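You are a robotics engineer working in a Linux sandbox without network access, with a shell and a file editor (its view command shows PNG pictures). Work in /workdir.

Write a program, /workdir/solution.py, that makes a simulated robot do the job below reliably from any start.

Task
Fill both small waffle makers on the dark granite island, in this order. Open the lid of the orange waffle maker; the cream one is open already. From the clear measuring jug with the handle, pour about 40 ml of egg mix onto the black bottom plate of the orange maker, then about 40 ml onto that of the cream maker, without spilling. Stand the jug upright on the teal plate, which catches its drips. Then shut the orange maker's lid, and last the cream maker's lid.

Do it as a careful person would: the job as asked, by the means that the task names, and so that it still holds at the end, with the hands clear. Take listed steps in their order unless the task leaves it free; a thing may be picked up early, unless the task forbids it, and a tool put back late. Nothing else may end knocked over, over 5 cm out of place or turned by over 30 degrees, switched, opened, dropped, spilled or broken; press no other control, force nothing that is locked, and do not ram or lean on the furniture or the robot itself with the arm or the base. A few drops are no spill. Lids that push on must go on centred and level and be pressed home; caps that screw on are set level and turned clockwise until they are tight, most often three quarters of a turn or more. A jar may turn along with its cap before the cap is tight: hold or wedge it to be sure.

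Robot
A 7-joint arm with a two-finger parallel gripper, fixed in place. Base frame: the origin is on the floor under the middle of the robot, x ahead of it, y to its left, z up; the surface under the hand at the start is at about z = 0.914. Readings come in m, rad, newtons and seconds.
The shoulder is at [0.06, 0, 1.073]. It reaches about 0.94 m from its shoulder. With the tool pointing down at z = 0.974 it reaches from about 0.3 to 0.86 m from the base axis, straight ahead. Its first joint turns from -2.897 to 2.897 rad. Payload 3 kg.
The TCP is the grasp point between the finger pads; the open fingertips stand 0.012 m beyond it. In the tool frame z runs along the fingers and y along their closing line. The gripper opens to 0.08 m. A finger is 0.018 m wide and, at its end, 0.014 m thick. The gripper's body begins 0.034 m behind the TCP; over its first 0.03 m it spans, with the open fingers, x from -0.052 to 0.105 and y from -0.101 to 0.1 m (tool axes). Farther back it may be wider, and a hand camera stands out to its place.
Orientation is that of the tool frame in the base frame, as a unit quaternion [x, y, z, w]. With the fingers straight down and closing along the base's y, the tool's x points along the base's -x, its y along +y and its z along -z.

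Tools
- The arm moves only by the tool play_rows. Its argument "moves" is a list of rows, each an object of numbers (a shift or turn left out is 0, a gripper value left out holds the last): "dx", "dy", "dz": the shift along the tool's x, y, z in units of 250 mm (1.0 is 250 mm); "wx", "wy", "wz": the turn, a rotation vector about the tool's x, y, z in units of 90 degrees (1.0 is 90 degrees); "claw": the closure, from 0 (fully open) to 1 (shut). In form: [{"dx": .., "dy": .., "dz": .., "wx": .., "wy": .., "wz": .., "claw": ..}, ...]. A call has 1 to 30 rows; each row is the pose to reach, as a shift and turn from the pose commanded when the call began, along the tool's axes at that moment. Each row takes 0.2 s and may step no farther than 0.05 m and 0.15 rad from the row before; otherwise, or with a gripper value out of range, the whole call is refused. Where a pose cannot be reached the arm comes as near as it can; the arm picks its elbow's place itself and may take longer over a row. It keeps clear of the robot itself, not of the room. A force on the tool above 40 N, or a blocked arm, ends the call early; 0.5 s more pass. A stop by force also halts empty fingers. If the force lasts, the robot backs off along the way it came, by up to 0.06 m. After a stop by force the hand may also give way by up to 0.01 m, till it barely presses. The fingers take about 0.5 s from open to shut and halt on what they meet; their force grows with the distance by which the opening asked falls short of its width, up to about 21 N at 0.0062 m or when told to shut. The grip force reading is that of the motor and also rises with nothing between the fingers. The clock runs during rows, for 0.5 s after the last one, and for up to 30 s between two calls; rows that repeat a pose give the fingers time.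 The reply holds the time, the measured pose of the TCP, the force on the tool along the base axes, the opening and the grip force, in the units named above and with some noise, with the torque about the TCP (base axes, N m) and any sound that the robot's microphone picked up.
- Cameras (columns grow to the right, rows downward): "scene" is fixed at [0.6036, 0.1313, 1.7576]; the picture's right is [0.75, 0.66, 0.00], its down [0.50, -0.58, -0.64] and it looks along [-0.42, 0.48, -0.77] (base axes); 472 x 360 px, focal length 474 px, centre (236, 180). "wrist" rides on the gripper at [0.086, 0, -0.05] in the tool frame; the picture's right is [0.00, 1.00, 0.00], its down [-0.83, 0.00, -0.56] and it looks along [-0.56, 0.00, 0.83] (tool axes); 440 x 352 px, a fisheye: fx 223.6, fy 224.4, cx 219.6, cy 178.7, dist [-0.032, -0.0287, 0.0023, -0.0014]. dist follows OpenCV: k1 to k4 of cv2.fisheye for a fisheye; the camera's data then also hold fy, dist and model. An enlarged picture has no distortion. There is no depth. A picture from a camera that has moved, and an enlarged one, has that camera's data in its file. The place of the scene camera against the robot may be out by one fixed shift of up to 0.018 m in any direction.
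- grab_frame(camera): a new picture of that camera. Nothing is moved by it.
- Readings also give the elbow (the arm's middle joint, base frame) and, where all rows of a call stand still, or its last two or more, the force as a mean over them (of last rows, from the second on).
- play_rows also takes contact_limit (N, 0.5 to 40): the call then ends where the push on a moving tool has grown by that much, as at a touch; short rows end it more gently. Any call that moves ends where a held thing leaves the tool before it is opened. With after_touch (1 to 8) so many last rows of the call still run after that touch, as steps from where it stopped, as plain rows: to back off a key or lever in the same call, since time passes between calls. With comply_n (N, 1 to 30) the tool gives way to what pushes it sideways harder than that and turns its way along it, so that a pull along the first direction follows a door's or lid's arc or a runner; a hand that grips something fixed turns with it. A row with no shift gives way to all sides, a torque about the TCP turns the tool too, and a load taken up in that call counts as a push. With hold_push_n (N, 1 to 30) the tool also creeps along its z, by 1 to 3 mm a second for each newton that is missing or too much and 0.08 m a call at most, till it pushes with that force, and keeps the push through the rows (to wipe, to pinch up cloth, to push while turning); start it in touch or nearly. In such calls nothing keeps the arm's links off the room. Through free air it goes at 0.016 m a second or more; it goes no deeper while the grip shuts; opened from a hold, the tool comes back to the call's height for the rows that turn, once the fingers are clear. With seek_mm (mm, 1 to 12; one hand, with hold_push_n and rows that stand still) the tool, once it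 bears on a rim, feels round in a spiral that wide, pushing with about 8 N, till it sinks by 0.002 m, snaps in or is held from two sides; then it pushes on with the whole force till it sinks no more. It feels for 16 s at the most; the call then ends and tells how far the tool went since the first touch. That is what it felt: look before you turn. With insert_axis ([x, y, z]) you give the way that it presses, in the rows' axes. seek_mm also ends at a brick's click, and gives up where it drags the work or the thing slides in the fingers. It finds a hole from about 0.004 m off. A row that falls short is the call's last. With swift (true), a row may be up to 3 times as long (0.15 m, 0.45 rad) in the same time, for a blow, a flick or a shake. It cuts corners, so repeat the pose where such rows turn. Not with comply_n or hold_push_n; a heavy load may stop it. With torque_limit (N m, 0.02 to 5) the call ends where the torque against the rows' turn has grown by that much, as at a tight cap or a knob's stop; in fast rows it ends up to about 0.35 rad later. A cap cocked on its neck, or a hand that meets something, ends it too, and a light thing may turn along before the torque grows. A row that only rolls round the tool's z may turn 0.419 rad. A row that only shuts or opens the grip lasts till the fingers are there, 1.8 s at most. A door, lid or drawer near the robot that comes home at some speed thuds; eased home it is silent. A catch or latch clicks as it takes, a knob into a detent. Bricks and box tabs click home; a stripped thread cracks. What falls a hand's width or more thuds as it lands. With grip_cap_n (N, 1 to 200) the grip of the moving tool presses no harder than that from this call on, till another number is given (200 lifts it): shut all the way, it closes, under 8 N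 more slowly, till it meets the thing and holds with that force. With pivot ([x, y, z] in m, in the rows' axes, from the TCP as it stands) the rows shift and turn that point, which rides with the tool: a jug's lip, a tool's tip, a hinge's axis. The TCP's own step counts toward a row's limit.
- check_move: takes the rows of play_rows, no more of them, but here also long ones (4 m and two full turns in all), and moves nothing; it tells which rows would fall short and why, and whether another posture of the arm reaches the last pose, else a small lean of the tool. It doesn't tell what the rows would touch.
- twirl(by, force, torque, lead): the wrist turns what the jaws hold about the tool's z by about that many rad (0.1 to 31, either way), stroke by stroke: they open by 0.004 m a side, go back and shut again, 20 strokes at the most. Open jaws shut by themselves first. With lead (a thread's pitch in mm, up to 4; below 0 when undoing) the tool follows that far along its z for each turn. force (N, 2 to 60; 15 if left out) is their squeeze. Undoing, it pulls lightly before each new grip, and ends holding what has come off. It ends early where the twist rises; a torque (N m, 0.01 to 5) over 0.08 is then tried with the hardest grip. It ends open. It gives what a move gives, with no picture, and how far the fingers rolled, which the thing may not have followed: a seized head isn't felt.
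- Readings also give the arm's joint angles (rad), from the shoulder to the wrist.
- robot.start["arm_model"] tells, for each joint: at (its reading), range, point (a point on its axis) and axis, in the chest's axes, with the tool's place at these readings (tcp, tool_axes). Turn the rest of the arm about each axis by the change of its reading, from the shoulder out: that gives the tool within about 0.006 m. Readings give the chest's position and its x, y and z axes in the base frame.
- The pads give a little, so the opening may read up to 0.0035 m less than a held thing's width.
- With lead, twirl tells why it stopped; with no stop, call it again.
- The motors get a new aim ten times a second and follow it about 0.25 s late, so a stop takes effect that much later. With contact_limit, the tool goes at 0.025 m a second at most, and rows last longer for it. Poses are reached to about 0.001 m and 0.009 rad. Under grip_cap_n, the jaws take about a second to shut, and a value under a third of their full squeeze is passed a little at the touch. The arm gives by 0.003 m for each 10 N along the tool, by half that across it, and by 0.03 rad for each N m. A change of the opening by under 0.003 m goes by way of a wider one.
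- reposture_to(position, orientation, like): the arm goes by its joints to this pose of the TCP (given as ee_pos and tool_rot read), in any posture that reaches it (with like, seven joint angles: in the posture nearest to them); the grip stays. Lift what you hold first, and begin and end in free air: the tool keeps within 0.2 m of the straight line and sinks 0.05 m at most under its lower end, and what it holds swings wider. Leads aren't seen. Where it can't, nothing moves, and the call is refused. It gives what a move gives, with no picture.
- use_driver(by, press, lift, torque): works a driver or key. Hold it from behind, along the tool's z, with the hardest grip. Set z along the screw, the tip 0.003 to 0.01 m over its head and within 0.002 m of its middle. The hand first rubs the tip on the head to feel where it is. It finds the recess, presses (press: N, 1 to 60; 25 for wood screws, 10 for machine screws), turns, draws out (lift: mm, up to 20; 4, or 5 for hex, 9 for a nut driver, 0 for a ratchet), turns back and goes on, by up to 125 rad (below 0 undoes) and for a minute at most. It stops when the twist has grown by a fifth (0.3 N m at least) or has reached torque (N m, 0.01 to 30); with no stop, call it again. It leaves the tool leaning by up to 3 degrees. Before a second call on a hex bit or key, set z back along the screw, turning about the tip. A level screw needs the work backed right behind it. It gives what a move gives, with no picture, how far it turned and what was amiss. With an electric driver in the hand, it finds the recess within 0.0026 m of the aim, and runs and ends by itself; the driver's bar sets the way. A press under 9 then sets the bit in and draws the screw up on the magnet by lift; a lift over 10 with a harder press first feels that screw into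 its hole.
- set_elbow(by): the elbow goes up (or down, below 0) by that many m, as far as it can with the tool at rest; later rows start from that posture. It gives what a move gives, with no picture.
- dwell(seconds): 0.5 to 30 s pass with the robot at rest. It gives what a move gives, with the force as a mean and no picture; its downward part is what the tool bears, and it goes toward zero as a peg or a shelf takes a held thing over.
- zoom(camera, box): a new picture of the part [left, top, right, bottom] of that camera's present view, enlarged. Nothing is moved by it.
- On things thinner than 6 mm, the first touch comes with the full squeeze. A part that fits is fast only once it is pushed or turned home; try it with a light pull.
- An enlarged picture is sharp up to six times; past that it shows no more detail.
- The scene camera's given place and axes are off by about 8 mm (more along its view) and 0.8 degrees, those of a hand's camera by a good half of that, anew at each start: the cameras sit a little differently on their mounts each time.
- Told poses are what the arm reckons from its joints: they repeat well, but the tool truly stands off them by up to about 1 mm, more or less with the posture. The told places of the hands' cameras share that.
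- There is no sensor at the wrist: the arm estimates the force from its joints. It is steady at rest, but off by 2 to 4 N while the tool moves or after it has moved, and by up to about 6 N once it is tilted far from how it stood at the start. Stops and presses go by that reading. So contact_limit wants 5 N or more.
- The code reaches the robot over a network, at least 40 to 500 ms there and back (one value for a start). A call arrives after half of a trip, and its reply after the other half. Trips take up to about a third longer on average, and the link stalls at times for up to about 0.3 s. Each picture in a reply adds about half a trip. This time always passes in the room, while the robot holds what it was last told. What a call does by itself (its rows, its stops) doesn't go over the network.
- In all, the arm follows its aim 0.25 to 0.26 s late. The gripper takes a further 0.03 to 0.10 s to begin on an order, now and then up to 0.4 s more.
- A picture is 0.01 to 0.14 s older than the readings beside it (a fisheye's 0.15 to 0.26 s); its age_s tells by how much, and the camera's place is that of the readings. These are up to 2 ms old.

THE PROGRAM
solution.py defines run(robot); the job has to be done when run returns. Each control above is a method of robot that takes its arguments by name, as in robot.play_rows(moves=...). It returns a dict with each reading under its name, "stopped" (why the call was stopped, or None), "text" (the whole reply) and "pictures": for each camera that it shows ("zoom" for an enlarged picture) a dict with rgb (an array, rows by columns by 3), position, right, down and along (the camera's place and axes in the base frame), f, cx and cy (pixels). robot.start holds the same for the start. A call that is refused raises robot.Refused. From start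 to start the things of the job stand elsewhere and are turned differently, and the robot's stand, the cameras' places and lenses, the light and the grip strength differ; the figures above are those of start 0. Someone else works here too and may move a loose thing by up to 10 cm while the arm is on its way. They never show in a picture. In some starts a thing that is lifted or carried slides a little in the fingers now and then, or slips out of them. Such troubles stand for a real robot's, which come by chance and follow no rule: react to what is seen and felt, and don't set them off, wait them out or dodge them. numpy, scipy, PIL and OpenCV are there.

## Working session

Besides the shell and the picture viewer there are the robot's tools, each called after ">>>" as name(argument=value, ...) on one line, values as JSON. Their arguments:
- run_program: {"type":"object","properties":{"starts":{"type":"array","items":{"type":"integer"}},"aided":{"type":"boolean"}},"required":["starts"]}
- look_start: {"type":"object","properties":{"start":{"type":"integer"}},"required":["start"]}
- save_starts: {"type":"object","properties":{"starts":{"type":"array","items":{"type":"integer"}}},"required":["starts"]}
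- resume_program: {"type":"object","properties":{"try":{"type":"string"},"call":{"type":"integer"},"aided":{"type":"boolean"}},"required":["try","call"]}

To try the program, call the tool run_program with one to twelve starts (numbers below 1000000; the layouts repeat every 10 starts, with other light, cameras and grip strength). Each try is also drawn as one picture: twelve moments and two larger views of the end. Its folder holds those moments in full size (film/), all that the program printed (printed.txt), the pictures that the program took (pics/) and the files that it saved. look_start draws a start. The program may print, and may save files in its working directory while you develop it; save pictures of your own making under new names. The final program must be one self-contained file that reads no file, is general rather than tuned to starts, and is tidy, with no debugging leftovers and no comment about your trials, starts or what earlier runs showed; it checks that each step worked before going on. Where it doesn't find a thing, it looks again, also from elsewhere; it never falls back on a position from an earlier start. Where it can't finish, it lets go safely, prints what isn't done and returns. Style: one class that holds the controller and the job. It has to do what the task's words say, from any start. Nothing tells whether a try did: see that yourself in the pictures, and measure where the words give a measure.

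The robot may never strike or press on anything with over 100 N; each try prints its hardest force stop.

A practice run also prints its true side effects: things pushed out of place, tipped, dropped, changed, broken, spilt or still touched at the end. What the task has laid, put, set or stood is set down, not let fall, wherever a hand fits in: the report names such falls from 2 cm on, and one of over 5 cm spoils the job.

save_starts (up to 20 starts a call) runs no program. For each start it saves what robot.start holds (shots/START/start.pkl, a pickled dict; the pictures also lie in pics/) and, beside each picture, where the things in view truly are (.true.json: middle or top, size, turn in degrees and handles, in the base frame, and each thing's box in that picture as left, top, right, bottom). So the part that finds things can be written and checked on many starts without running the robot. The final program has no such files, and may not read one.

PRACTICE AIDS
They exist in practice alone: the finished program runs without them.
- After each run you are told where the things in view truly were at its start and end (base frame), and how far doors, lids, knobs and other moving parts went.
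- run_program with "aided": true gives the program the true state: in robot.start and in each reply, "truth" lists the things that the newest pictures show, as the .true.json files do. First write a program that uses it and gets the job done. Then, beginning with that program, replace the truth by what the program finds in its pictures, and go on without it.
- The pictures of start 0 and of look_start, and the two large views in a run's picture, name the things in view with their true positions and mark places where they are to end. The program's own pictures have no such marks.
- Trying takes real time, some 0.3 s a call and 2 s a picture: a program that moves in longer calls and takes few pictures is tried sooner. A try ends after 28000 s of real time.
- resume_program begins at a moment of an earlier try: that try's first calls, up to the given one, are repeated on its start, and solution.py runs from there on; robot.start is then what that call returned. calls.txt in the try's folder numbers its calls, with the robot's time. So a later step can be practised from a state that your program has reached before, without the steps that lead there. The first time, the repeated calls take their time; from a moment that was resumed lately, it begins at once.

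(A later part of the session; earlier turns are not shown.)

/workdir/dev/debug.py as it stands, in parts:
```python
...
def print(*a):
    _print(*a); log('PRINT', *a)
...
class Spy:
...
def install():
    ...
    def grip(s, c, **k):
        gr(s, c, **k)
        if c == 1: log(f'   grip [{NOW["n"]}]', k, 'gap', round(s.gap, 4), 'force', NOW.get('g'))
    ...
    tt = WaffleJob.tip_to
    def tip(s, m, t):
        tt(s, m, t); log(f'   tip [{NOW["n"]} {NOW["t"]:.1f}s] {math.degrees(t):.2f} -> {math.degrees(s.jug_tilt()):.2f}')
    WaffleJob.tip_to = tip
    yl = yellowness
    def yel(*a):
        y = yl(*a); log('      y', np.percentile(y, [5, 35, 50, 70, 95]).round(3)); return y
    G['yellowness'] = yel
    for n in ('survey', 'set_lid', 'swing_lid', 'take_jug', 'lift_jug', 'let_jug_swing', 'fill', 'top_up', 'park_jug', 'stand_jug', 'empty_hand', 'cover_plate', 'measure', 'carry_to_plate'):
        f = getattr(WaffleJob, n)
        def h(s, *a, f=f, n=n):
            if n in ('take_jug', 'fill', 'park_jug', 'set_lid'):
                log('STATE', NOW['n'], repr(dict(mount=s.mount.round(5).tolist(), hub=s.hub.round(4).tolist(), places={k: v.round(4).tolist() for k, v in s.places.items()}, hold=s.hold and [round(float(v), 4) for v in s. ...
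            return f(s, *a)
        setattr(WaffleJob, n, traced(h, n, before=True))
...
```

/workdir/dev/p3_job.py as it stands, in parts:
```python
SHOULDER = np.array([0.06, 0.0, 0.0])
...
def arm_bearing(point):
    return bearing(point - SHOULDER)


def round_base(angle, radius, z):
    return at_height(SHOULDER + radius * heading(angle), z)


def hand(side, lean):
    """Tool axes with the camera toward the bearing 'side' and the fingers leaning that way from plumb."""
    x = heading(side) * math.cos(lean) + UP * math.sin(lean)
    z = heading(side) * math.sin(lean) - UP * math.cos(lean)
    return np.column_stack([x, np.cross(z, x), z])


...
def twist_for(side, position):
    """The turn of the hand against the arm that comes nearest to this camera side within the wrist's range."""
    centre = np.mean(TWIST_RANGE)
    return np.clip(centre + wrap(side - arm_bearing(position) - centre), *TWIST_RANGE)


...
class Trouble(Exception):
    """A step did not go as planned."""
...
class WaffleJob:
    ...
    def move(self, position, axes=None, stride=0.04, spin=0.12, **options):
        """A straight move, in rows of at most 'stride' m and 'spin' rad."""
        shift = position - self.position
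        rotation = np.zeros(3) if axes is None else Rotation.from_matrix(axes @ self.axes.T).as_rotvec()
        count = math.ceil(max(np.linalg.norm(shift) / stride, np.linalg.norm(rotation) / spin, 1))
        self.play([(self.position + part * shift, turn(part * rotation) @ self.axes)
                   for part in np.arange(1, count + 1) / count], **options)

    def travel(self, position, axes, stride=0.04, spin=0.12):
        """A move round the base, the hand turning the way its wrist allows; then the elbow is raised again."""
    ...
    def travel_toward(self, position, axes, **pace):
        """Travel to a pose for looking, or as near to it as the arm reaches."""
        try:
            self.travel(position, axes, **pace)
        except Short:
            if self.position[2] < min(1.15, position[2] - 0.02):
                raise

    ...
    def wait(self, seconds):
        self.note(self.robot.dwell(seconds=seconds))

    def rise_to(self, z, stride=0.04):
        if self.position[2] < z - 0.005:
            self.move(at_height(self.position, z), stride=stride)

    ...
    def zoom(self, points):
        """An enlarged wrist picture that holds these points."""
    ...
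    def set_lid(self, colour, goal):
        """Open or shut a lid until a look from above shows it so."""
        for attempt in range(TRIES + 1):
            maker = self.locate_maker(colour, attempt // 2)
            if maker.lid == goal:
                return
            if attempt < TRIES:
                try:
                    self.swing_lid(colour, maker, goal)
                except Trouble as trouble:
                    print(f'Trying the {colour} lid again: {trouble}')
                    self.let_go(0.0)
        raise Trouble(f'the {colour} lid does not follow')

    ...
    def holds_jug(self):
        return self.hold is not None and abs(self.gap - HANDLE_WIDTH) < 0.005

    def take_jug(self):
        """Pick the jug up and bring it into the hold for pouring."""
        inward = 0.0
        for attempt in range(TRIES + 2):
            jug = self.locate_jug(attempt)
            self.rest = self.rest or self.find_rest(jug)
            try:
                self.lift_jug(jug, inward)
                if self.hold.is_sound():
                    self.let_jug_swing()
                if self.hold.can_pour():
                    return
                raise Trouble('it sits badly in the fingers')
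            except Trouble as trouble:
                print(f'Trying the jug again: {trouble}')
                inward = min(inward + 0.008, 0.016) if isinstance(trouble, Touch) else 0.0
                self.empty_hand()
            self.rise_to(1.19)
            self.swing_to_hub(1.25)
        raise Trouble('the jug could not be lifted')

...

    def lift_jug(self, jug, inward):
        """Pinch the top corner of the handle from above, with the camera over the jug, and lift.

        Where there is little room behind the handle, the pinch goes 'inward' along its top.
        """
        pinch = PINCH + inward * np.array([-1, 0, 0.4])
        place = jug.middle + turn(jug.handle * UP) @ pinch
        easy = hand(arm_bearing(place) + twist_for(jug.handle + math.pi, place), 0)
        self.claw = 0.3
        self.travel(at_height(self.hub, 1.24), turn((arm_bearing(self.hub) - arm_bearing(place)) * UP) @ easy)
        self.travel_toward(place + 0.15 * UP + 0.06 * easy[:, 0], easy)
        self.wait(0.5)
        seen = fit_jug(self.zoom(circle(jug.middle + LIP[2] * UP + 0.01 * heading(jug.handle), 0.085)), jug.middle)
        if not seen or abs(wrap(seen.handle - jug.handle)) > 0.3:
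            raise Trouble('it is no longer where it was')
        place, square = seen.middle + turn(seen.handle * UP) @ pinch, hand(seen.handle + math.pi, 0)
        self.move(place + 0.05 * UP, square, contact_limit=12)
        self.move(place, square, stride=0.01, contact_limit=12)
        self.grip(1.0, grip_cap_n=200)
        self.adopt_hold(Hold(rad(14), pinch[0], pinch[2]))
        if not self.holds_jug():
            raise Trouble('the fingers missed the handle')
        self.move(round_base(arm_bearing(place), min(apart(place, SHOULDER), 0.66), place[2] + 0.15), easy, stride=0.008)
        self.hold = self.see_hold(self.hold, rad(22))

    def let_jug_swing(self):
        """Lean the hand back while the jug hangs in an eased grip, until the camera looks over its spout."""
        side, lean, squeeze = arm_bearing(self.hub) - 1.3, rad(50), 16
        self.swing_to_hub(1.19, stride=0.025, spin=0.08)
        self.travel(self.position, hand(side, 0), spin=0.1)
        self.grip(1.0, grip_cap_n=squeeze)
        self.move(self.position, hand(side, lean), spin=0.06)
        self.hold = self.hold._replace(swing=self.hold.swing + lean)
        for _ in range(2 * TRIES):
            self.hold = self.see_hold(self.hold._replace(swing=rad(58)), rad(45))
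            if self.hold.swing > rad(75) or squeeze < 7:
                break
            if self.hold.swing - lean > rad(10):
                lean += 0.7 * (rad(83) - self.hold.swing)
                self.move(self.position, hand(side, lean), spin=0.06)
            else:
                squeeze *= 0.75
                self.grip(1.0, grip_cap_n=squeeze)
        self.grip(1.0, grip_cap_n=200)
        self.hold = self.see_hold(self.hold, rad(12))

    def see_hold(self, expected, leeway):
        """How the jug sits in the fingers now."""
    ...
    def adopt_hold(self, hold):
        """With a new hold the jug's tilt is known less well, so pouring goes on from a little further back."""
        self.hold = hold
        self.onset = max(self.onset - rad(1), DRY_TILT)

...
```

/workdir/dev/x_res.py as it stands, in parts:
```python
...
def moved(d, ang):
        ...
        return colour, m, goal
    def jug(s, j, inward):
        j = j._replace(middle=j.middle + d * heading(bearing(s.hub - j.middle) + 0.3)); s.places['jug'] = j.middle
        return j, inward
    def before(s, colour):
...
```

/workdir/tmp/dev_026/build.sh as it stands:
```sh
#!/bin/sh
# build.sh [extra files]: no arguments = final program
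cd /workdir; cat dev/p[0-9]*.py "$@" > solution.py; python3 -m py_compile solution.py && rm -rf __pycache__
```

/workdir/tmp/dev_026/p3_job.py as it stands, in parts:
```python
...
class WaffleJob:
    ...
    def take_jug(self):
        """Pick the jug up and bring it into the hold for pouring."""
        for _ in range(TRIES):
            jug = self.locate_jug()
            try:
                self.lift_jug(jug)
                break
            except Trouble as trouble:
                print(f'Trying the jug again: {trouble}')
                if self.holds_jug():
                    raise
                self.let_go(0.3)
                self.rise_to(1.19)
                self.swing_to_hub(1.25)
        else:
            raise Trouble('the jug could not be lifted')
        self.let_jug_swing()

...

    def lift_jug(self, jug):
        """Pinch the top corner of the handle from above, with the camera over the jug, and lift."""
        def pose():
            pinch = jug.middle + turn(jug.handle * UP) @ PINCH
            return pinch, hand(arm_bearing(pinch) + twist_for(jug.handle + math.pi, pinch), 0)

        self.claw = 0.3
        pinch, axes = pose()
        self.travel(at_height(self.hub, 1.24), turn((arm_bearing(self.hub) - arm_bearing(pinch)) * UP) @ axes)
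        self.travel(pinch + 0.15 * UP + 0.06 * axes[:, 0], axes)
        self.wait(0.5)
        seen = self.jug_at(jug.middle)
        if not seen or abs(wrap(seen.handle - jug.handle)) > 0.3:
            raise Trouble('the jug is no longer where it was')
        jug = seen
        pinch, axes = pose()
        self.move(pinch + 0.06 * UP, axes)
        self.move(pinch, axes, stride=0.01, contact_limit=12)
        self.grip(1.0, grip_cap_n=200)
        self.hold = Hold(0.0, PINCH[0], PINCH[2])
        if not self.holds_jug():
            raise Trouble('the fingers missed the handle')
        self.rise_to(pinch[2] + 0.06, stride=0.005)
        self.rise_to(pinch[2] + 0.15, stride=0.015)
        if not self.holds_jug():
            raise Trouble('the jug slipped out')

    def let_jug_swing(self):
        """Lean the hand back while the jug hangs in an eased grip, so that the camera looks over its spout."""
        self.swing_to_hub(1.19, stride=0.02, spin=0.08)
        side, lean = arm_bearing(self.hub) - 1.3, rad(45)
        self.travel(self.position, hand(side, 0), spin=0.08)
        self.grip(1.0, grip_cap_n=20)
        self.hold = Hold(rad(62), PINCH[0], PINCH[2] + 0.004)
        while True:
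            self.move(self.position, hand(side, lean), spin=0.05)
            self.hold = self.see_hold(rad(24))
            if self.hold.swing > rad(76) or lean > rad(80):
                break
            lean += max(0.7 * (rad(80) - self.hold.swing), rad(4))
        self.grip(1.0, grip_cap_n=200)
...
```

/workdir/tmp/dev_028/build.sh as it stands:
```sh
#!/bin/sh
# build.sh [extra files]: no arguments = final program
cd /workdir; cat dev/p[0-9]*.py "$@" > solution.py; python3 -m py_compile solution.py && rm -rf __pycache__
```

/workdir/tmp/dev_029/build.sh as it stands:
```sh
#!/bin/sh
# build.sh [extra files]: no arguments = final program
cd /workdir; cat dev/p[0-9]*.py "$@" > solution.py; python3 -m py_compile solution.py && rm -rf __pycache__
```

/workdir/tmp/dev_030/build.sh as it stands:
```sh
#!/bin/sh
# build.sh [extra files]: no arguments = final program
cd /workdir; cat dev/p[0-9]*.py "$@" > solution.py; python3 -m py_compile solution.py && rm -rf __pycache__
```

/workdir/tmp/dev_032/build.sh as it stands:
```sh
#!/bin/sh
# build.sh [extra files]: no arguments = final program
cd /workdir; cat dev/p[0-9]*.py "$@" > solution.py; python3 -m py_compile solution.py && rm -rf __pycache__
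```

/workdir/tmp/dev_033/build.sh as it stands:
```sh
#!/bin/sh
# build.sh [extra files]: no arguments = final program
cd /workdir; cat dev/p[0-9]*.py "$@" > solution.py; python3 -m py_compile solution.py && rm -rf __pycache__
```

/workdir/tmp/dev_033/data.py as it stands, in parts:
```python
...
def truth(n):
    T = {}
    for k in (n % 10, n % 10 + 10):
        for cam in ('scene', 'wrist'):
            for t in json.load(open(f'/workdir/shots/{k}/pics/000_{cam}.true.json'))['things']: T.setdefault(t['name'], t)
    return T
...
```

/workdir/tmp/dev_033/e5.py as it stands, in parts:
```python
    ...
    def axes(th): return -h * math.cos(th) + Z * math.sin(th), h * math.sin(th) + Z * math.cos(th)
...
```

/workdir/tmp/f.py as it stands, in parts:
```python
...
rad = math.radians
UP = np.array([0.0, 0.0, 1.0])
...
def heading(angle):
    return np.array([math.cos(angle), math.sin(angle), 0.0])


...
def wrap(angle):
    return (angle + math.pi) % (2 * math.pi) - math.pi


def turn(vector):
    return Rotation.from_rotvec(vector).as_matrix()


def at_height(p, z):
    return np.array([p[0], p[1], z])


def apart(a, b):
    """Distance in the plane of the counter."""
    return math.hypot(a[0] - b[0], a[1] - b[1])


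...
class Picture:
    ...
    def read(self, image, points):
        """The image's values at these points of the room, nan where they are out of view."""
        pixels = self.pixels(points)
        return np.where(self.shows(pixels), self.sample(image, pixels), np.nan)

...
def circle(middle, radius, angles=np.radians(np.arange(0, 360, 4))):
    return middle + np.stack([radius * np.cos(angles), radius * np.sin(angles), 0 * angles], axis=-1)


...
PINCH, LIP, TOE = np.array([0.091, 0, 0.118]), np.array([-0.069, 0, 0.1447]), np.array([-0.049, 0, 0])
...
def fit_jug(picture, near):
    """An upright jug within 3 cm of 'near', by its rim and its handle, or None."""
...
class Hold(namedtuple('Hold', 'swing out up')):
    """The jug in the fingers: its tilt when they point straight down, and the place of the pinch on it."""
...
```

>>> resume_program(try="034_start55", call=96, aided=true)

```text
start 55: the program ran to its end; ended at 394 s after 121 calls; force stops 0; side effects: none; picture: runs/036_start55/film.png
truly, at the start (base frame, m): orange waffle maker lid middle [0.474, 0.413, 0.981], turned to -0.0 degrees (shut 0.0, open 102.0); measuring jug middle [0.09, 0.327, 0.986], turned 165.0 degrees; orange waffle maker middle [0.481, 0.422, 0.942], turned -126.0 degrees; cream waffle maker middle [0.37, 0.495, 0.943], turned -120.0 degrees; side plate middle [0.22, 0.695, 0.924], turned -180.0 degrees; cream waffle maker lid middle [0.417, 0.576, 1.035], turned to 102.0 degrees (shut 0.0, open 102.0); green pinch bowl middle [0.25, 0.425, 0.935], turned -180.0 degrees
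truly, at the end (base frame, m): orange waffle maker lid middle [0.537, 0.498, 1.035], turned to 102.0 degrees (shut 0.0, open 102.0); measuring jug middle [0.059, 0.34, 0.986], turned 163.0 degrees; orange waffle maker middle [0.481, 0.423, 0.943], turned -126.0 degrees; cream waffle maker middle [0.37, 0.495, 0.943], turned -120.0 degrees; side plate middle [0.22, 0.695, 0.924], turned -180.0 degrees; cream waffle maker lid middle [0.417, 0.576, 1.035], turned to 102.0 degrees (shut 0.0, open 102.0); green pinch bowl middle [0.25, 0.425, 0.935], turned -180.0 degrees; white pinch bowl middle [0.247, 0.528, 0.935], turned 180.0 degrees; square white bowl middle [0.08, 0.535, 0.945], turned -172.0 degrees
truly, parts that move: orange waffle maker lid turns from 0 (shut) to 102 (open) degrees: -0 at the start, -0 to 102 on the way, 102 at the end; cream waffle maker lid turns from 0 (shut) to 102 (open) degrees: 102 at the start, 102 to 102 on the way, 102 at the end; pulse key slides from 0 (shut) to 2 (open) mm: -0 at the start, -0 to -0 on the way, -0 at the end; blend key slides from 0 (shut) to 2 (open) mm: -0 at the start, -0 to -0 on the way, -0 at the end; power key slides from 0 (shut) to 2 (open) mm: -0 at the start, -0 to -0 on the way, -0 at the end
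Trying the jug again: a move was stopped: stopped in row 5: the force on the tool changed by as much as was asked; the commanded pose now lies on the row's line, as far along as the tool got
Trying the jug again: a move was stopped: stopped in row 5: the force on the tool changed by as much as was asked; the commanded pose now lies on the row's line, as far along as the tool got
Trying the jug again: a move was stopped: stopped in row 6: the force on the tool changed by as much as was asked; the commanded pose now lies on the row's line, as far along as the tool got
Trying the jug again: a move was stopped: stopped in row 5: the force on the tool changed by as much as was asked; the commanded pose now lies on the row's line, as far along as the tool got
Trying the jug again: a move was stopped: stopped in row 6: the force on the tool changed by as much as was asked; the commanded pose now lies on the row's line, as far along as the tool got
Trying the jug again: a move was stopped: stopped in row 5: the force on the tool changed by as much as was asked; the commanded pose now lies on the row's line, as far along as the tool got
EXC <run_path>.Trouble: the jug could not be lifted
```

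```bash
cd /workdir && cat runs/036_start55/log.txt | grep -v STATE | cut -c1-130 | head -40; ls runs/036_start55 runs/036_start55/film; python3 - <<'EOF'
import sys; sys.path.insert(0,'dev')
from data import *
for n in (55,5,4,9):
    T=truth(n); print(n,{k:(np.round(v['centre'],3).tolist(),np.round(v.get('size'),3).tolist(),v.get('yaw')) for k,v in T.items() if 'blender' in k or 'jug' in k or 'square' in k or 'green' in k})
EOF
grep -n "stopped" -i runs/036_start55/calls.txt | head -3
```

```text
gap 0.0 [0.0158 0.346  1.1151]
[1 0s] > empty_hand (.)
[7 177s] > fill (. orange)
[7 177s] > take_jug (.)
[12 183s] fit_jug Jug(0.0719,0.3355,161.4) 
[12 183s] locate Jug(0.0719,0.3355,161.4) jug
[12 183s] > lift_jug (. Jug(0.0719,0.3355,161.4) 0.000)
[18 194s] fit_jug Jug(0.0720,0.3353,161.4) 
   STOP play_rows stopped in row 5: the force on the tool changed by as much as was asked; the commanded pose now lies on the row'
[20] lift_jug TROUBLE a move was stopped: stopped in row 5: the force on the tool changed by as much as was asked; the commanded p
PRINT Trying the jug again: a move was stopped: stopped in row 5: the force on the tool changed by as much as was asked; the comma
[20 203s] > empty_hand (.)
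[31 220s] fit_jug Jug(0.0725,0.3347,162.3) 
[31 220s] locate Jug(0.0725,0.3347,162.3) jug
[31 220s] > lift_jug (. Jug(0.0725,0.3347,162.3) 0.008)
[37 232s] fit_jug Jug(0.0728,0.3363,162.1) 
   STOP play_rows stopped in row 5: the force on the tool changed by as much as was asked; the commanded pose now lies on the row'
[39] lift_jug TROUBLE a move was stopped: stopped in row 5: the force on the tool changed by as much as was asked; the commanded p
PRINT Trying the jug again: a move was stopped: stopped in row 5: the force on the tool changed by as much as was asked; the comma
[39 241s] > empty_hand (.)
[50 256s] fit_jug Jug(0.0719,0.3365,162.4) 
[50 256s] locate Jug(0.0719,0.3365,162.4) jug
[50 256s] > lift_jug (. Jug(0.0719,0.3365,162.4) 0.016)
[56 266s] fit_jug Jug(0.0720,0.3369,162.5) 
   STOP play_rows stopped in row 6: the force on the tool changed by as much as was asked; the commanded pose now lies on the row'
[58] lift_jug TROUBLE a move was stopped: stopped in row 6: the force on the tool changed by as much as was asked; the commanded p
PRINT Trying the jug again: a move was stopped: stopped in row 6: the force on the tool changed by as much as was asked; the comma
[58 276s] > empty_hand (.)
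[69 291s] fit_jug Jug(0.0720,0.3352,161.4) 
[69 291s] locate Jug(0.0720,0.3352,161.4) jug
[69 291s] > lift_jug (. Jug(0.0720,0.3352,161.4) 0.016)
[75 302s] fit_jug Jug(0.0724,0.3368,162.3) 
   STOP play_rows stopped in row 5: the force on the tool changed by as much as was asked; the commanded pose now lies on the row'
[77] lift_jug TROUBLE a move was stopped: stopped in row 5: the force on the tool changed by as much as was asked; the commanded p
PRINT Trying the jug again: a move was stopped: stopped in row 5: the force on the tool changed by as much as was asked; the comma
[77 312s] > empty_hand (.)
[88 328s] fit_jug Jug(0.0721,0.3346,162.3) 
[88 328s] locate Jug(0.0721,0.3346,162.3) jug
[88 328s] > lift_jug (. Jug(0.0721,0.3346,162.3) 0.016)
[94 341s] fit_jug Jug(0.0720,0.3369,162.6) 
runs/036_start55:
calls.txt
film
film.png
log.txt
pics
printed.txt
solution.py

runs/036_start55/film:
00_0s.png
01_24s.png
02_43s.png
03_67s.png
04_93s.png
05_118s.png
06_138s.png
07_176s.png
08_226s.png
09_281s.png
10_330s.png
11_394s.png
55 {'measuring jug': ([0.09, 0.327, 0.986], [0.173, 0.12, 0.145], 165.0)}
5 {'measuring jug': ([0.09, 0.327, 0.986], [0.173, 0.12, 0.145], 165.0)}
4 {'measuring jug': ([0.081, 0.334, 0.986], [0.173, 0.12, 0.145], 179.0), 'blender cup': ([-0.122, 0.442, 1.195], [0.097, 0.097, 0.175], -176.0), 'green pinch bowl': ([0.25, 0.425, 0.935], [0.081, 0.079, 0.043], -180.0), 'blender lid': ([-0.122, 0.442, 1.107], [0.107, 0.107, 0.038], -176.0)}
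9 {'measuring jug': ([0.097, 0.361, 0.986], [0.173, 0.12, 0.145], 0.0), 'green pinch bowl': ([0.25, 0.425, 0.935], [0.081, 0.079, 0.043], -180.0)}
```

View /workdir/runs/036_start55/film.png

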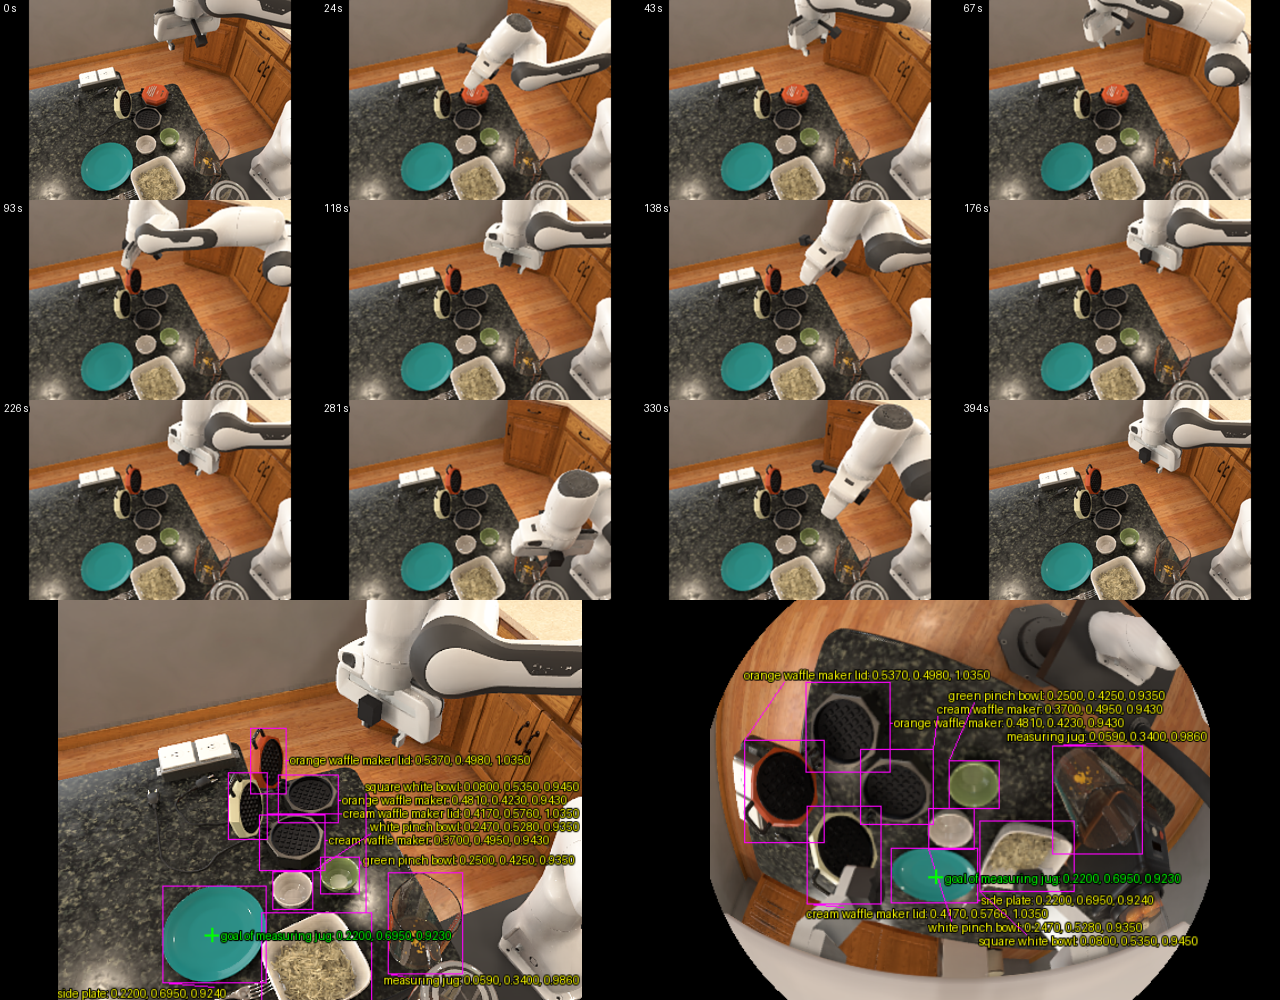

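```bash
cd /workdir && python3 - <<'EOF'
import sys; sys.path.insert(0,'tmp')
from hset import *
seen=set()
for n in (2,6,7,1,52,53,204,205,214,215):
    T=truth(n)
    for k,v in T.items():
        if k not in seen and any(w in k for w in ('blender','key','square')): seen.add(k); print(n,k,v)
run='036_start55'
fs=sorted(glob.glob(f'runs/{run}/pics/*.png')); print(len(fs),[os.path.basename(f) for f in fs[:14]])
EOF
head -24 runs/036_start55/calls.txt | tr '\n' ';'; sed -n 110,122p runs/036_start55/calls.txt | tr '\n' ';'
```

```text
2 blender cup {'name': 'blender cup', 'centre': [-0.172, 0.492, 1.195], 'size': [0.097, 0.097, 0.175], 'yaw': -176.0, 'tilt': 180, 'foot_top_z': [1.108, 1.283], 'box': [53, 35, 115, 120]}
2 blender lid {'name': 'blender lid', 'centre': [-0.172, 0.492, 1.107], 'size': [0.107, 0.107, 0.038], 'yaw': -176.0, 'tilt': 180, 'foot_top_z': [1.088, 1.126], 'box': [69, 96, 118, 121]}
2 pulse key {'name': 'pulse key', 'centre': [-0.129, 0.382, 1.016], 'handles': [[-0.129, 0.38, 1.017]], 'moves': 'slides', 'axis': [-0.06, 0.91, -0.4], 'now': -0.0, 'shut_open': [0.0, 0.002], 'box': [78, 172, 86, 181]}
2 blend key {'name': 'blend key', 'centre': [-0.165, 0.38, 1.016], 'handles': [[-0.164, 0.377, 1.017]], 'moves': 'slides', 'axis': [-0.06, 0.91, -0.4], 'now': -0.0, 'shut_open': [0.0, 0.002], 'box': [66, 166, 74, 175]}
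2 blender base {'name': 'blender base', 'centre': [-0.175, 0.471, 1.02], 'size': [0.186, 0.229, 0.212], 'yaw': -176.0, 'tilt': 0, 'foot_top_z': [0.914, 1.126], 'box': [48, 89, 160, 217]}
2 power key {'name': 'power key', 'centre': [-0.201, 0.377, 1.016], 'handles': [[-0.2, 0.375, 1.017]], 'moves': 'slides', 'axis': [-0.06, 0.91, -0.4], 'now': -0.0, 'shut_open': [0.0, 0.002], 'box': [55, 160, 62, 169]}
2 square white bowl {'name': 'square white bowl', 'centre': [0.03, 0.585, 0.945], 'size': [0.165, 0.165, 0.061], 'yaw': -172.0, 'tilt': 0, 'foot_top_z': [0.914, 0.975], 'box': [156, 136, 238, 201]}
19 ['123_wrist.png', '134_wrist.png', '135_zoom.png', '142_zoom.png', '156_wrist.png', '157_zoom.png', '164_zoom.png', '178_wrist.png', '179_zoom.png', '185_zoom.png', '199_wrist.png', '200_zoom.png', '207_zoom.png', '220_wrist.png']
```

View /workdir/runs/036_start55/film/09_281s.png

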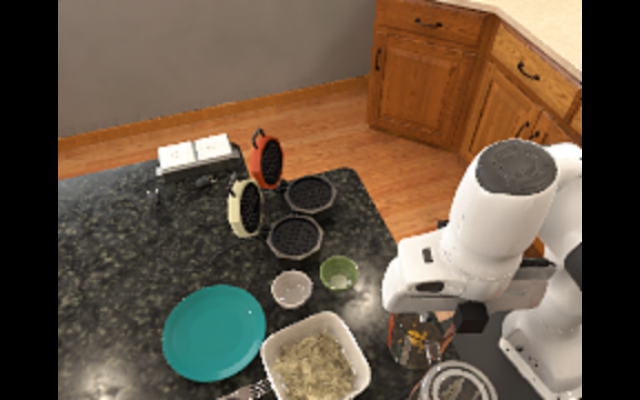

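```bash
cd /workdir && cat > tmp/ed.py <<'EOF'
def edit(p,*pairs):
    s=open(p).read()
    for a,b in pairs:
        if isinstance(a,tuple): a=s[s.index(a[0]):s.index(a[1])]
        assert s.count(a)==1,(s.count(a),a); s=s.replace(a,b)
    open(p,'w').write(s)
EOF
python3 - <<'EOF'
import sys; sys.path.insert(0,'tmp')
from ed import edit
edit('dev/p3_job.py',
("        inward = 0.0\n        for attempt","        for attempt"),
("self.lift_jug(jug, inward)\n","self.lift_jug(jug)\n"),
("                inward = min(inward + 0.008, 0.016) if isinstance(trouble, Touch) else 0.0\n",""),
(("    def lift_jug(self, jug, inward):","    def let_jug_swing(self):"),
'''    def lift_jug(self, jug):
        """Pinch the top corner of the handle from above, with the camera over the jug, and lift.

        The jug's foot swings toward the handle as it rises; where there is room, the hand moves the other way.
        """
        place = jug.middle + turn(jug.handle * UP) @ PINCH
        easy = hand(arm_bearing(place) + twist_for(jug.handle + math.pi, place), 0)
        self.claw = 0.3
        self.travel(at_height(self.hub, 1.24), turn((arm_bearing(self.hub) - arm_bearing(place)) * UP) @ easy)
        self.travel_toward(place + 0.15 * UP + 0.06 * easy[:, 0], easy)
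        self.wait(0.5)
        seen = fit_jug(self.zoom(circle(jug.middle + LIP[2] * UP + 0.01 * heading(jug.handle), 0.085)), jug.middle)
        if not seen or abs(wrap(seen.handle - jug.handle)) > 0.3:
            raise Trouble('it is no longer where it was')
        place, square = seen.middle + turn(seen.handle * UP) @ PINCH, hand(seen.handle + math.pi, 0)
        try:
            self.move(place + 0.05 * UP, square, contact_limit=12)
            self.move(place, square, stride=0.01, contact_limit=12)
        except Touch:
            self.drag_jug(seen, square)
            raise Trouble('the hand had no room at its handle') from None
        self.grip(1.0, grip_cap_n=200)
        self.adopt_hold(Hold(rad(14), PINCH[0], PINCH[2]))
        if not self.holds_jug():
            raise Trouble('the fingers missed the handle')
        top = place + 0.15 * UP + 0.07 * max(heading(self.rest[1]) @ square[:, 0], 0) * square[:, 0]
        self.move(round_base(arm_bearing(top), min(apart(top, SHOULDER), 0.66), top[2]), easy, stride=0.008)
        self.hold = self.see_hold(self.hold, rad(22))

    def drag_jug(self, jug, axes):
        """Pinch the jug's wall and draw it along the counter, a little toward its resting place."""
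        wall = min((jug.middle + 0.135 * UP + side * 0.056 * axes[:, 1] for side in (1, -1)), key=lambda p: apart(p, self.hub))
        way = at_height(self.rest[0] - jug.middle, 0)
        self.rise_to(max(self.position[2] + 0.02, wall[2] + 0.05))
        self.claw = 0.6
        self.move(at_height(wall, self.position[2]), axes, contact_limit=12)
        self.move(wall, axes, stride=0.01, contact_limit=12)
        self.grip(1.0, grip_cap_n=200)
        self.move(wall + way * 0.045 / max(np.linalg.norm(way), 0.045), stride=0.004)

'''))
edit('dev/x_res.py',("    def jug(s, j, inward):","    def jug(s, j):"),("return j, inward","return (j,)"))
edit('dev/x_faults.py',("    def jug(s, j, inward):","    def jug(s, j):"),("return j, inward","return (j,)"))
edit('dev/debug.py',("'lift_jug', ","'lift_jug', 'drag_jug', "))
EOF
cat dev/p[0-9]*.py > tmp/f.py; python3 tmp/names.py tmp/f.py | tail -7; grep -n "def empty_hand" -A 10 dev/p3_job.py; grep -n "def let_go" -A 6 dev/p3_job.py
```

```text
unused {'run'}
Picture missing set() unused {'__init__'}
Hold missing {'swing', 'out', 'up'} unused set()
Trouble missing set() unused set()
Touch missing set() unused set()
Short missing set() unused set()
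WaffleJob missing set() unused {'__init__'}
612:    def empty_hand(self):
613-        """Stand the jug at its resting place if it is held, and draw the open fingers back."""
614-        if self.holds_jug():
615-            self.ease_jug()
616-            self.carry_over(*self.rest, 0.09)
617-            self.stand_jug(*self.rest)
618-        else:
619-            self.let_go(min(self.claw, 0.3))
620-
621-    def carry_to_plate(self):
622-        """Bring the held jug over the teal plate. Returns the plate's middle."""
159:    def let_go(self, claw):
160-        """Open the fingers and draw them back."""
161-        self.grip(claw)
162-        self.hold = None
163-        self.move(self.position - 0.05 * self.axes[:, 2], stride=0.02)
164-
165-    # Looking
```

```bash
cd /workdir && dev/build.sh dev/debug.py dev/x_res.py
```

```text
(no output)
```

>>> resume_program(try="034_start55", call=96, aided=true)

```text
start 55: the program ran to its end; ended at 593 s after 263 calls; force stops 0; side effects: none; picture: runs/037_start55/film.png
truly, at the start (base frame, m): orange waffle maker lid middle [0.474, 0.413, 0.981], turned to -0.0 degrees (shut 0.0, open 102.0); measuring jug middle [0.09, 0.327, 0.986], turned 165.0 degrees; orange waffle maker middle [0.481, 0.422, 0.942], turned -126.0 degrees; cream waffle maker middle [0.37, 0.495, 0.943], turned -120.0 degrees; side plate middle [0.22, 0.695, 0.924], turned -180.0 degrees; cream waffle maker lid middle [0.417, 0.576, 1.035], turned to 102.0 degrees (shut 0.0, open 102.0); green pinch bowl middle [0.25, 0.425, 0.935], turned -180.0 degrees
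truly, at the end (base frame, m): orange waffle maker lid middle [0.474, 0.412, 0.981], turned to -0.0 degrees (shut 0.0, open 102.0); measuring jug middle [0.215, 0.677, 0.993], turned -103.0 degrees; orange waffle maker middle [0.481, 0.422, 0.942], turned -127.0 degrees; cream waffle maker middle [0.37, 0.494, 0.942], turned -122.0 degrees; side plate middle [0.22, 0.695, 0.924], turned 180.0 degrees; cream waffle maker lid middle [0.364, 0.484, 0.981], turned to -0.0 degrees (shut 0.0, open 102.0); green pinch bowl middle [0.25, 0.425, 0.935], turned -180.0 degrees; white pinch bowl middle [0.247, 0.528, 0.935], turned 180.0 degrees; orange waffle maker cord middle [0.534, 0.627, 0.919]
truly, parts that move: orange waffle maker lid turns from 0 (shut) to 102 (open) degrees: -0 at the start, -0 to 102 on the way, -0 at the end; cream waffle maker lid turns from 0 (shut) to 102 (open) degrees: 102 at the start, -0 to 102 on the way, -0 at the end; pulse key slides from 0 (shut) to 2 (open) mm: -0 at the start, -0 to -0 on the way, -0 at the end; blend key slides from 0 (shut) to 2 (open) mm: -0 at the start, -0 to -0 on the way, -0 at the end; power key slides from 0 (shut) to 2 (open) mm: -0 at the start, -0 to -0 on the way, -0 at the end
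Trying the jug again: the hand had no room at its handle
The jug has slid in the fingers.
The orange maker holds about 40 ml.
The cream maker holds about 40 ml.
Trying the orange lid again: the maker is no longer where it was
Trying the cream lid again: the maker is no longer where it was
```

```bash
cd /workdir; grep -v "STATE\|   y \|tip \[" runs/037_start55/log.txt | cut -c1-140 | head -90
```

```text
gap 0.0 [0.0158 0.346  1.1151]
[1 0s] > empty_hand (.)
[7 177s] > fill (. orange)
[7 177s] > take_jug (.)
[12 182s] fit_jug Jug(0.0720,0.3356,161.5) 
[12 182s] locate Jug(0.0720,0.3356,161.5) jug
[12 182s] > lift_jug (. Jug(0.0720,0.3356,161.5))
[18 194s] fit_jug Jug(0.0724,0.3356,161.9) 
   STOP play_rows stopped in row 5: the force on the tool changed by as much as was asked; the commanded pose now lies on the row's line, as
[20 203s] > drag_jug (. Jug(0.0724,0.3356,161.9) [[ 0.9502 -0.3115  0.    ]
 [-0.3115 -0.9502 -0.    ]
 [ 0.      0.     -1.    ]])
   grip [25] {'grip_cap_n': 200} gap 0.0052 force 22.7
[26] lift_jug TROUBLE the hand had no room at its handle
PRINT Trying the jug again: the hand had no room at its handle
[26 219s] > empty_hand (.)
[37 234s] fit_jug Jug(0.1142,0.3351,161.2) 
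[37 234s] locate Jug(0.1142,0.3351,161.2) jug
[37 234s] > lift_jug (. Jug(0.1142,0.3351,161.2))
[43 246s] fit_jug Jug(0.1141,0.3371,161.3) 
   grip [47] {'grip_cap_n': 200} gap 0.0218 force 23.4
[50 265s] hold Hold(21.2,0.0919,0.1180) true Hold(21.1,0.0932,0.1188)
[50 265s] > let_jug_swing (.)
   grip [56] {'grip_cap_n': 16} gap 0.022 force 13.8
[59 282s] hold Hold(85.0,0.0937,0.1228) true Hold(85.1,0.0937,0.1226)
   grip [61] {'grip_cap_n': 200} gap 0.0218 force 23.3
[63 288s] hold Hold(85.6,0.0930,0.1219) true Hold(85.4,0.0937,0.1229)
FAULT approach
[75 307s] hold Hold(84.4,0.0951,0.1248) true Hold(85.6,0.0948,0.1225)
[77 312s] approach Maker(0.4729,0.4160,-126.2,lid 102) 
[77 312s] > cover_plate (. Maker(0.4729,0.4160,-126.2,lid 102))
[83 319s] hold Hold(85.5,0.0913,0.1220) true Hold(86.0,0.0942,0.1224)
[87 323s] hold Hold(85.6,0.0909,0.1213) true Hold(86.0,0.0948,0.1226)
[91 327s] hold Hold(81.3,0.0953,0.1249) true Hold(81.9,0.0966,0.1247)
PRINT The jug has slid in the fingers.
[95 332s] hold Hold(82.1,0.0930,0.1226) true Hold(82.2,0.0971,0.1243)
[99 337s] hold Hold(81.8,0.0937,0.1238) true Hold(82.2,0.0974,0.1245)
[103 341s] hold Hold(81.8,0.0937,0.1233) true Hold(82.3,0.0976,0.1238)
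[107 345s] hold Hold(81.7,0.0930,0.1232) true Hold(81.4,0.0966,0.1252)
[108 345s] > top_up (. Maker(0.4729,0.4160,-126.2,lid 102))
[111 350s] hold Hold(81.5,0.0938,0.1238) true Hold(81.6,0.0971,0.1244)
[113 353s] hold Hold(81.5,0.0937,0.1238) true Hold(81.6,0.0971,0.1244)
[115 355s] hold Hold(81.6,0.0938,0.1236) true Hold(81.6,0.0971,0.1244)
[115 355s] > measure (. Maker(0.4729,0.4160,-126.2,lid 102))
[120 366s] read_volume 39.798 
PRINT The orange maker holds about 40 ml.
[120 366s] > fill (. cream)
FAULT approach
[132 382s] hold Hold(80.9,0.0953,0.1252) true Hold(81.8,0.0973,0.1244)
[134 386s] approach Maker(0.3636,0.4872,-119.7,lid 102) 
[134 386s] > cover_plate (. Maker(0.3636,0.4872,-119.7,lid 102))
[140 394s] hold Hold(81.3,0.0939,0.1245) true Hold(81.5,0.0969,0.1255)
[144 398s] hold Hold(81.6,0.0935,0.1239) true Hold(81.6,0.0969,0.1250)
[148 403s] hold Hold(81.4,0.0938,0.1240) true Hold(82.1,0.0972,0.1241)
[149 403s] > top_up (. Maker(0.3636,0.4872,-119.7,lid 102))
[152 407s] hold Hold(81.4,0.0935,0.1242) true Hold(81.7,0.0971,0.1245)
[154 410s] hold Hold(81.4,0.0935,0.1242) true Hold(81.7,0.0971,0.1245)
[156 412s] hold Hold(81.4,0.0934,0.1242) true Hold(81.7,0.0971,0.1245)
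[156 412s] > measure (. Maker(0.3636,0.4872,-119.7,lid 102))
[161 423s] read_volume 39.912 
PRINT The cream maker holds about 40 ml.
[161 423s] > park_jug (.)
FAULT carry_to_plate
[162 426s] > carry_to_plate (.)
[167 433s] find_plate Plate(0.2194,0.6982) 
[172 440s] find_plate Plate(0.2179,0.6935) 
[172 440s] > stand_jug (. [0.2179 0.6935 0.92  ] 1.347)
[175 444s] hold Hold(81.1,0.0969,0.1259) true Hold(82.3,0.0970,0.1250)
[187 468s] fit_jug Jug(0.2164,0.6939,-104.6) 
[187 468s] locate Jug(0.2164,0.6939,-104.6) jug
[191 474s] find_plate Plate(0.2213,0.6937) 
[191 474s] locate Plate(0.2213,0.6937) teal plate
[191 474s] > set_lid (. orange 0.000)
[195 480s] locate Maker(0.4741,0.4137,-126.5,lid 102) orange maker
FAULT swing_lid
[195 480s] > swing_lid (. orange Maker(0.5373,0.4778,-117.9,lid 102) 0.000)
   fit_lid orange (Maker(0.5373,0.4778,-117.9,lid 102) 0.000) shift 0.000
[201] swing_lid TROUBLE the maker is no longer where it was
PRINT Trying the orange lid again: the maker is no longer where it was
[208 500s] locate Maker(0.4738,0.4140,-126.8,lid 102) orange maker
[208 500s] > swing_lid (. orange Maker(0.4738,0.4140,-126.8,lid 102) 0.000)
   fit_lid orange (Maker(0.4731,0.4132,-126.2,lid 102) 0.699) shift 1.040
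   grip [218] {'grip_cap_n': 5} gap 0.0498 force 6.6
[227 533s] locate Maker(0.4745,0.4135,-128.2,lid 0) orange maker
[227 533s] > set_lid (. cream 0.000)
[231 539s] locate Maker(0.3641,0.4856,-120.0,lid 102) cream maker
FAULT swing_lid
[231 539s] > swing_lid (. cream Maker(0.3976,0.5692,-111.4,lid 102) 0.000)
   fit_lid cream (Maker(0.3970,0.5646,-108.7,lid 102) 0.056) shift 4.562
[237] swing_lid TROUBLE the maker is no longer where it was
```

```bash
cd /workdir && dev/build.sh && cp solution.py tmp/solution_038.py && rm -rf tmp/dev_038 && cp -r dev tmp/dev_038; awk '{ if (length($0)>132) print FILENAME": "FNR": "length($0) }' solution.py; grep -n "open(\|truth\|TRUTH\|log(" solution.py | grep -v "np.log\|math.log"; diff tmp/solution_033.py solution.py
```

```text
14a15
> GRANITE_TINT = np.array([1.08, 1.0, 0.86], np.float32)
60c61
<     """An image with its camera. 'mount' corrects the told camera: shift and turn in its own axes."""
---
>     """An image with its camera.
62c63,66
<     def __init__(self, data, mount=None):
---
>     'mount' corrects the told camera, as a shift and turn in its own axes; 'gains' correct its colours.
>     """
> 
>     def __init__(self, data, mount=None, gains=1):
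64c68
<         self.rgb = np.asarray(data['rgb'], np.float32)
---
>         self.rgb = gains * np.asarray(data['rgb'], np.float32)
160a165,172
> def colour_gains(frames):
>     """The factors on red, green and blue that take the camera's colour cast off the dark granite in these frames."""
>     rgb = np.concatenate([smooth(Picture(frame).rgb, 1.5).reshape(-1, 3) for frame in frames])
>     grey = rgb.mean(axis=1)
>     stone = rgb[(np.ptp(rgb, axis=1) < 0.35 * grey + 8) & (grey > 25) & (grey < 90)]
>     return GRANITE_TINT / np.median(stone / stone[:, 1:2], axis=0)
> 
> 
601a614
>         self.gains = 1
707c720,724
<     def photo(self, camera='wrist'):
---
>     def corrected(self, frame):
>         """A frame of the wrist camera, with what has been learnt about that camera."""
>         return Picture(frame, self.mount, self.gains)
> 
>     def photo(self):
709c726,729
<         return Picture(self.robot.grab_frame(camera=camera)['pictures'][camera], self.mount if camera == 'wrist' else None)
---
>         return self.corrected(self.robot.grab_frame(camera='wrist')['pictures']['wrist'])
> 
>     def overview(self):
>         return Picture(self.robot.grab_frame(camera='scene')['pictures']['scene'])
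714,715c734,735
<         camera = Picture({**self.first_frame, 'position': self.position + self.axes @ self.camera_place,
<                           'right': right, 'down': down, 'along': along}, self.mount)
---
>         camera = self.corrected({**self.first_frame, 'position': self.position + self.axes @ self.camera_place,
>                                  'right': right, 'down': down, 'along': along})
720c740
<         return Picture(self.robot.zoom(camera='wrist', box=[int(round(v)) for v in box])['pictures']['zoom'], self.mount)
---
>         return self.corrected(self.robot.zoom(camera='wrist', box=[int(round(v)) for v in box])['pictures']['zoom'])
766c786
<         """Find the working area, and learn how the wrist camera sits."""
---
>         """Find the working area, and learn how the wrist camera sits and how it renders colours."""
772c792
<             pictures = [self.photo('scene'), self.photo()]
---
>             pictures = [self.overview(), self.photo()]
791a812
>         self.gains = colour_gains(frames)
793c814
<         for picture in [self.photo('scene'), *(Picture(frame, self.mount) for frame in frames)]:
---
>         for picture in [self.overview(), *map(self.corrected, frames)]:
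844d864
<         inward = 0.0
849c869
<                 self.lift_jug(jug, inward)
---
>                 self.lift_jug(jug)
857d876
<                 inward = min(inward + 0.008, 0.016) if isinstance(trouble, Touch) else 0.0
868c887
<     def lift_jug(self, jug, inward):
---
>     def lift_jug(self, jug):
871c890
<         Where there is little room behind the handle, the pinch goes 'inward' along its top.
---
>         The jug's foot swings toward the handle as it rises; where there is room, the hand moves the other way.
873,874c892
<         pinch = PINCH + inward * np.array([-1, 0, 0.4])
<         place = jug.middle + turn(jug.handle * UP) @ pinch
---
>         place = jug.middle + turn(jug.handle * UP) @ PINCH
883,885c901,907
<         place, square = seen.middle + turn(seen.handle * UP) @ pinch, hand(seen.handle + math.pi, 0)
<         self.move(place + 0.05 * UP, square, contact_limit=12)
<         self.move(place, square, stride=0.01, contact_limit=12)
---
>         place, square = seen.middle + turn(seen.handle * UP) @ PINCH, hand(seen.handle + math.pi, 0)
>         try:
>             self.move(place + 0.05 * UP, square, contact_limit=12)
>             self.move(place, square, stride=0.01, contact_limit=12)
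>         except Touch:
>             self.drag_jug(seen, square)
>             raise Trouble('the hand had no room at its handle') from None
887c909
<         self.adopt_hold(Hold(rad(14), pinch[0], pinch[2]))
---
>         self.adopt_hold(Hold(rad(14), PINCH[0], PINCH[2]))
890c912,913
<         self.move(round_base(arm_bearing(place), min(apart(place, SHOULDER), 0.66), place[2] + 0.15), easy, stride=0.008)
---
>         top = place + 0.15 * UP + 0.07 * max(heading(self.rest[1]) @ square[:, 0], 0) * square[:, 0]
>         self.move(round_base(arm_bearing(top), min(apart(top, SHOULDER), 0.66), top[2]), easy, stride=0.008)
892a916,926
>     def drag_jug(self, jug, axes):
>         """Pinch the jug's wall and draw it along the counter, a little toward its resting place."""
>         wall = min((jug.middle + 0.135 * UP + side * 0.056 * axes[:, 1] for side in (1, -1)), key=lambda p: apart(p, self.hub))
>         way = at_height(self.rest[0] - jug.middle, 0)
>         self.rise_to(max(self.position[2] + 0.02, wall[2] + 0.05))
>         self.claw = 0.6
>         self.move(at_height(wall, self.position[2]), axes, contact_limit=12)
>         self.move(wall, axes, stride=0.01, contact_limit=12)
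>         self.grip(1.0, grip_cap_n=200)
>         self.move(wall + way * 0.045 / max(np.linalg.norm(way), 0.045), stride=0.004)
> 
1075c1109,1110
<                 aim = PORTION if self.volume > before + 2 else PORTION + 4
---
>                 # A tilt that has poured gives a little more when it is taken again.
>                 aim = PORTION - 2 if self.volume > before + 2 else PORTION + 2
```

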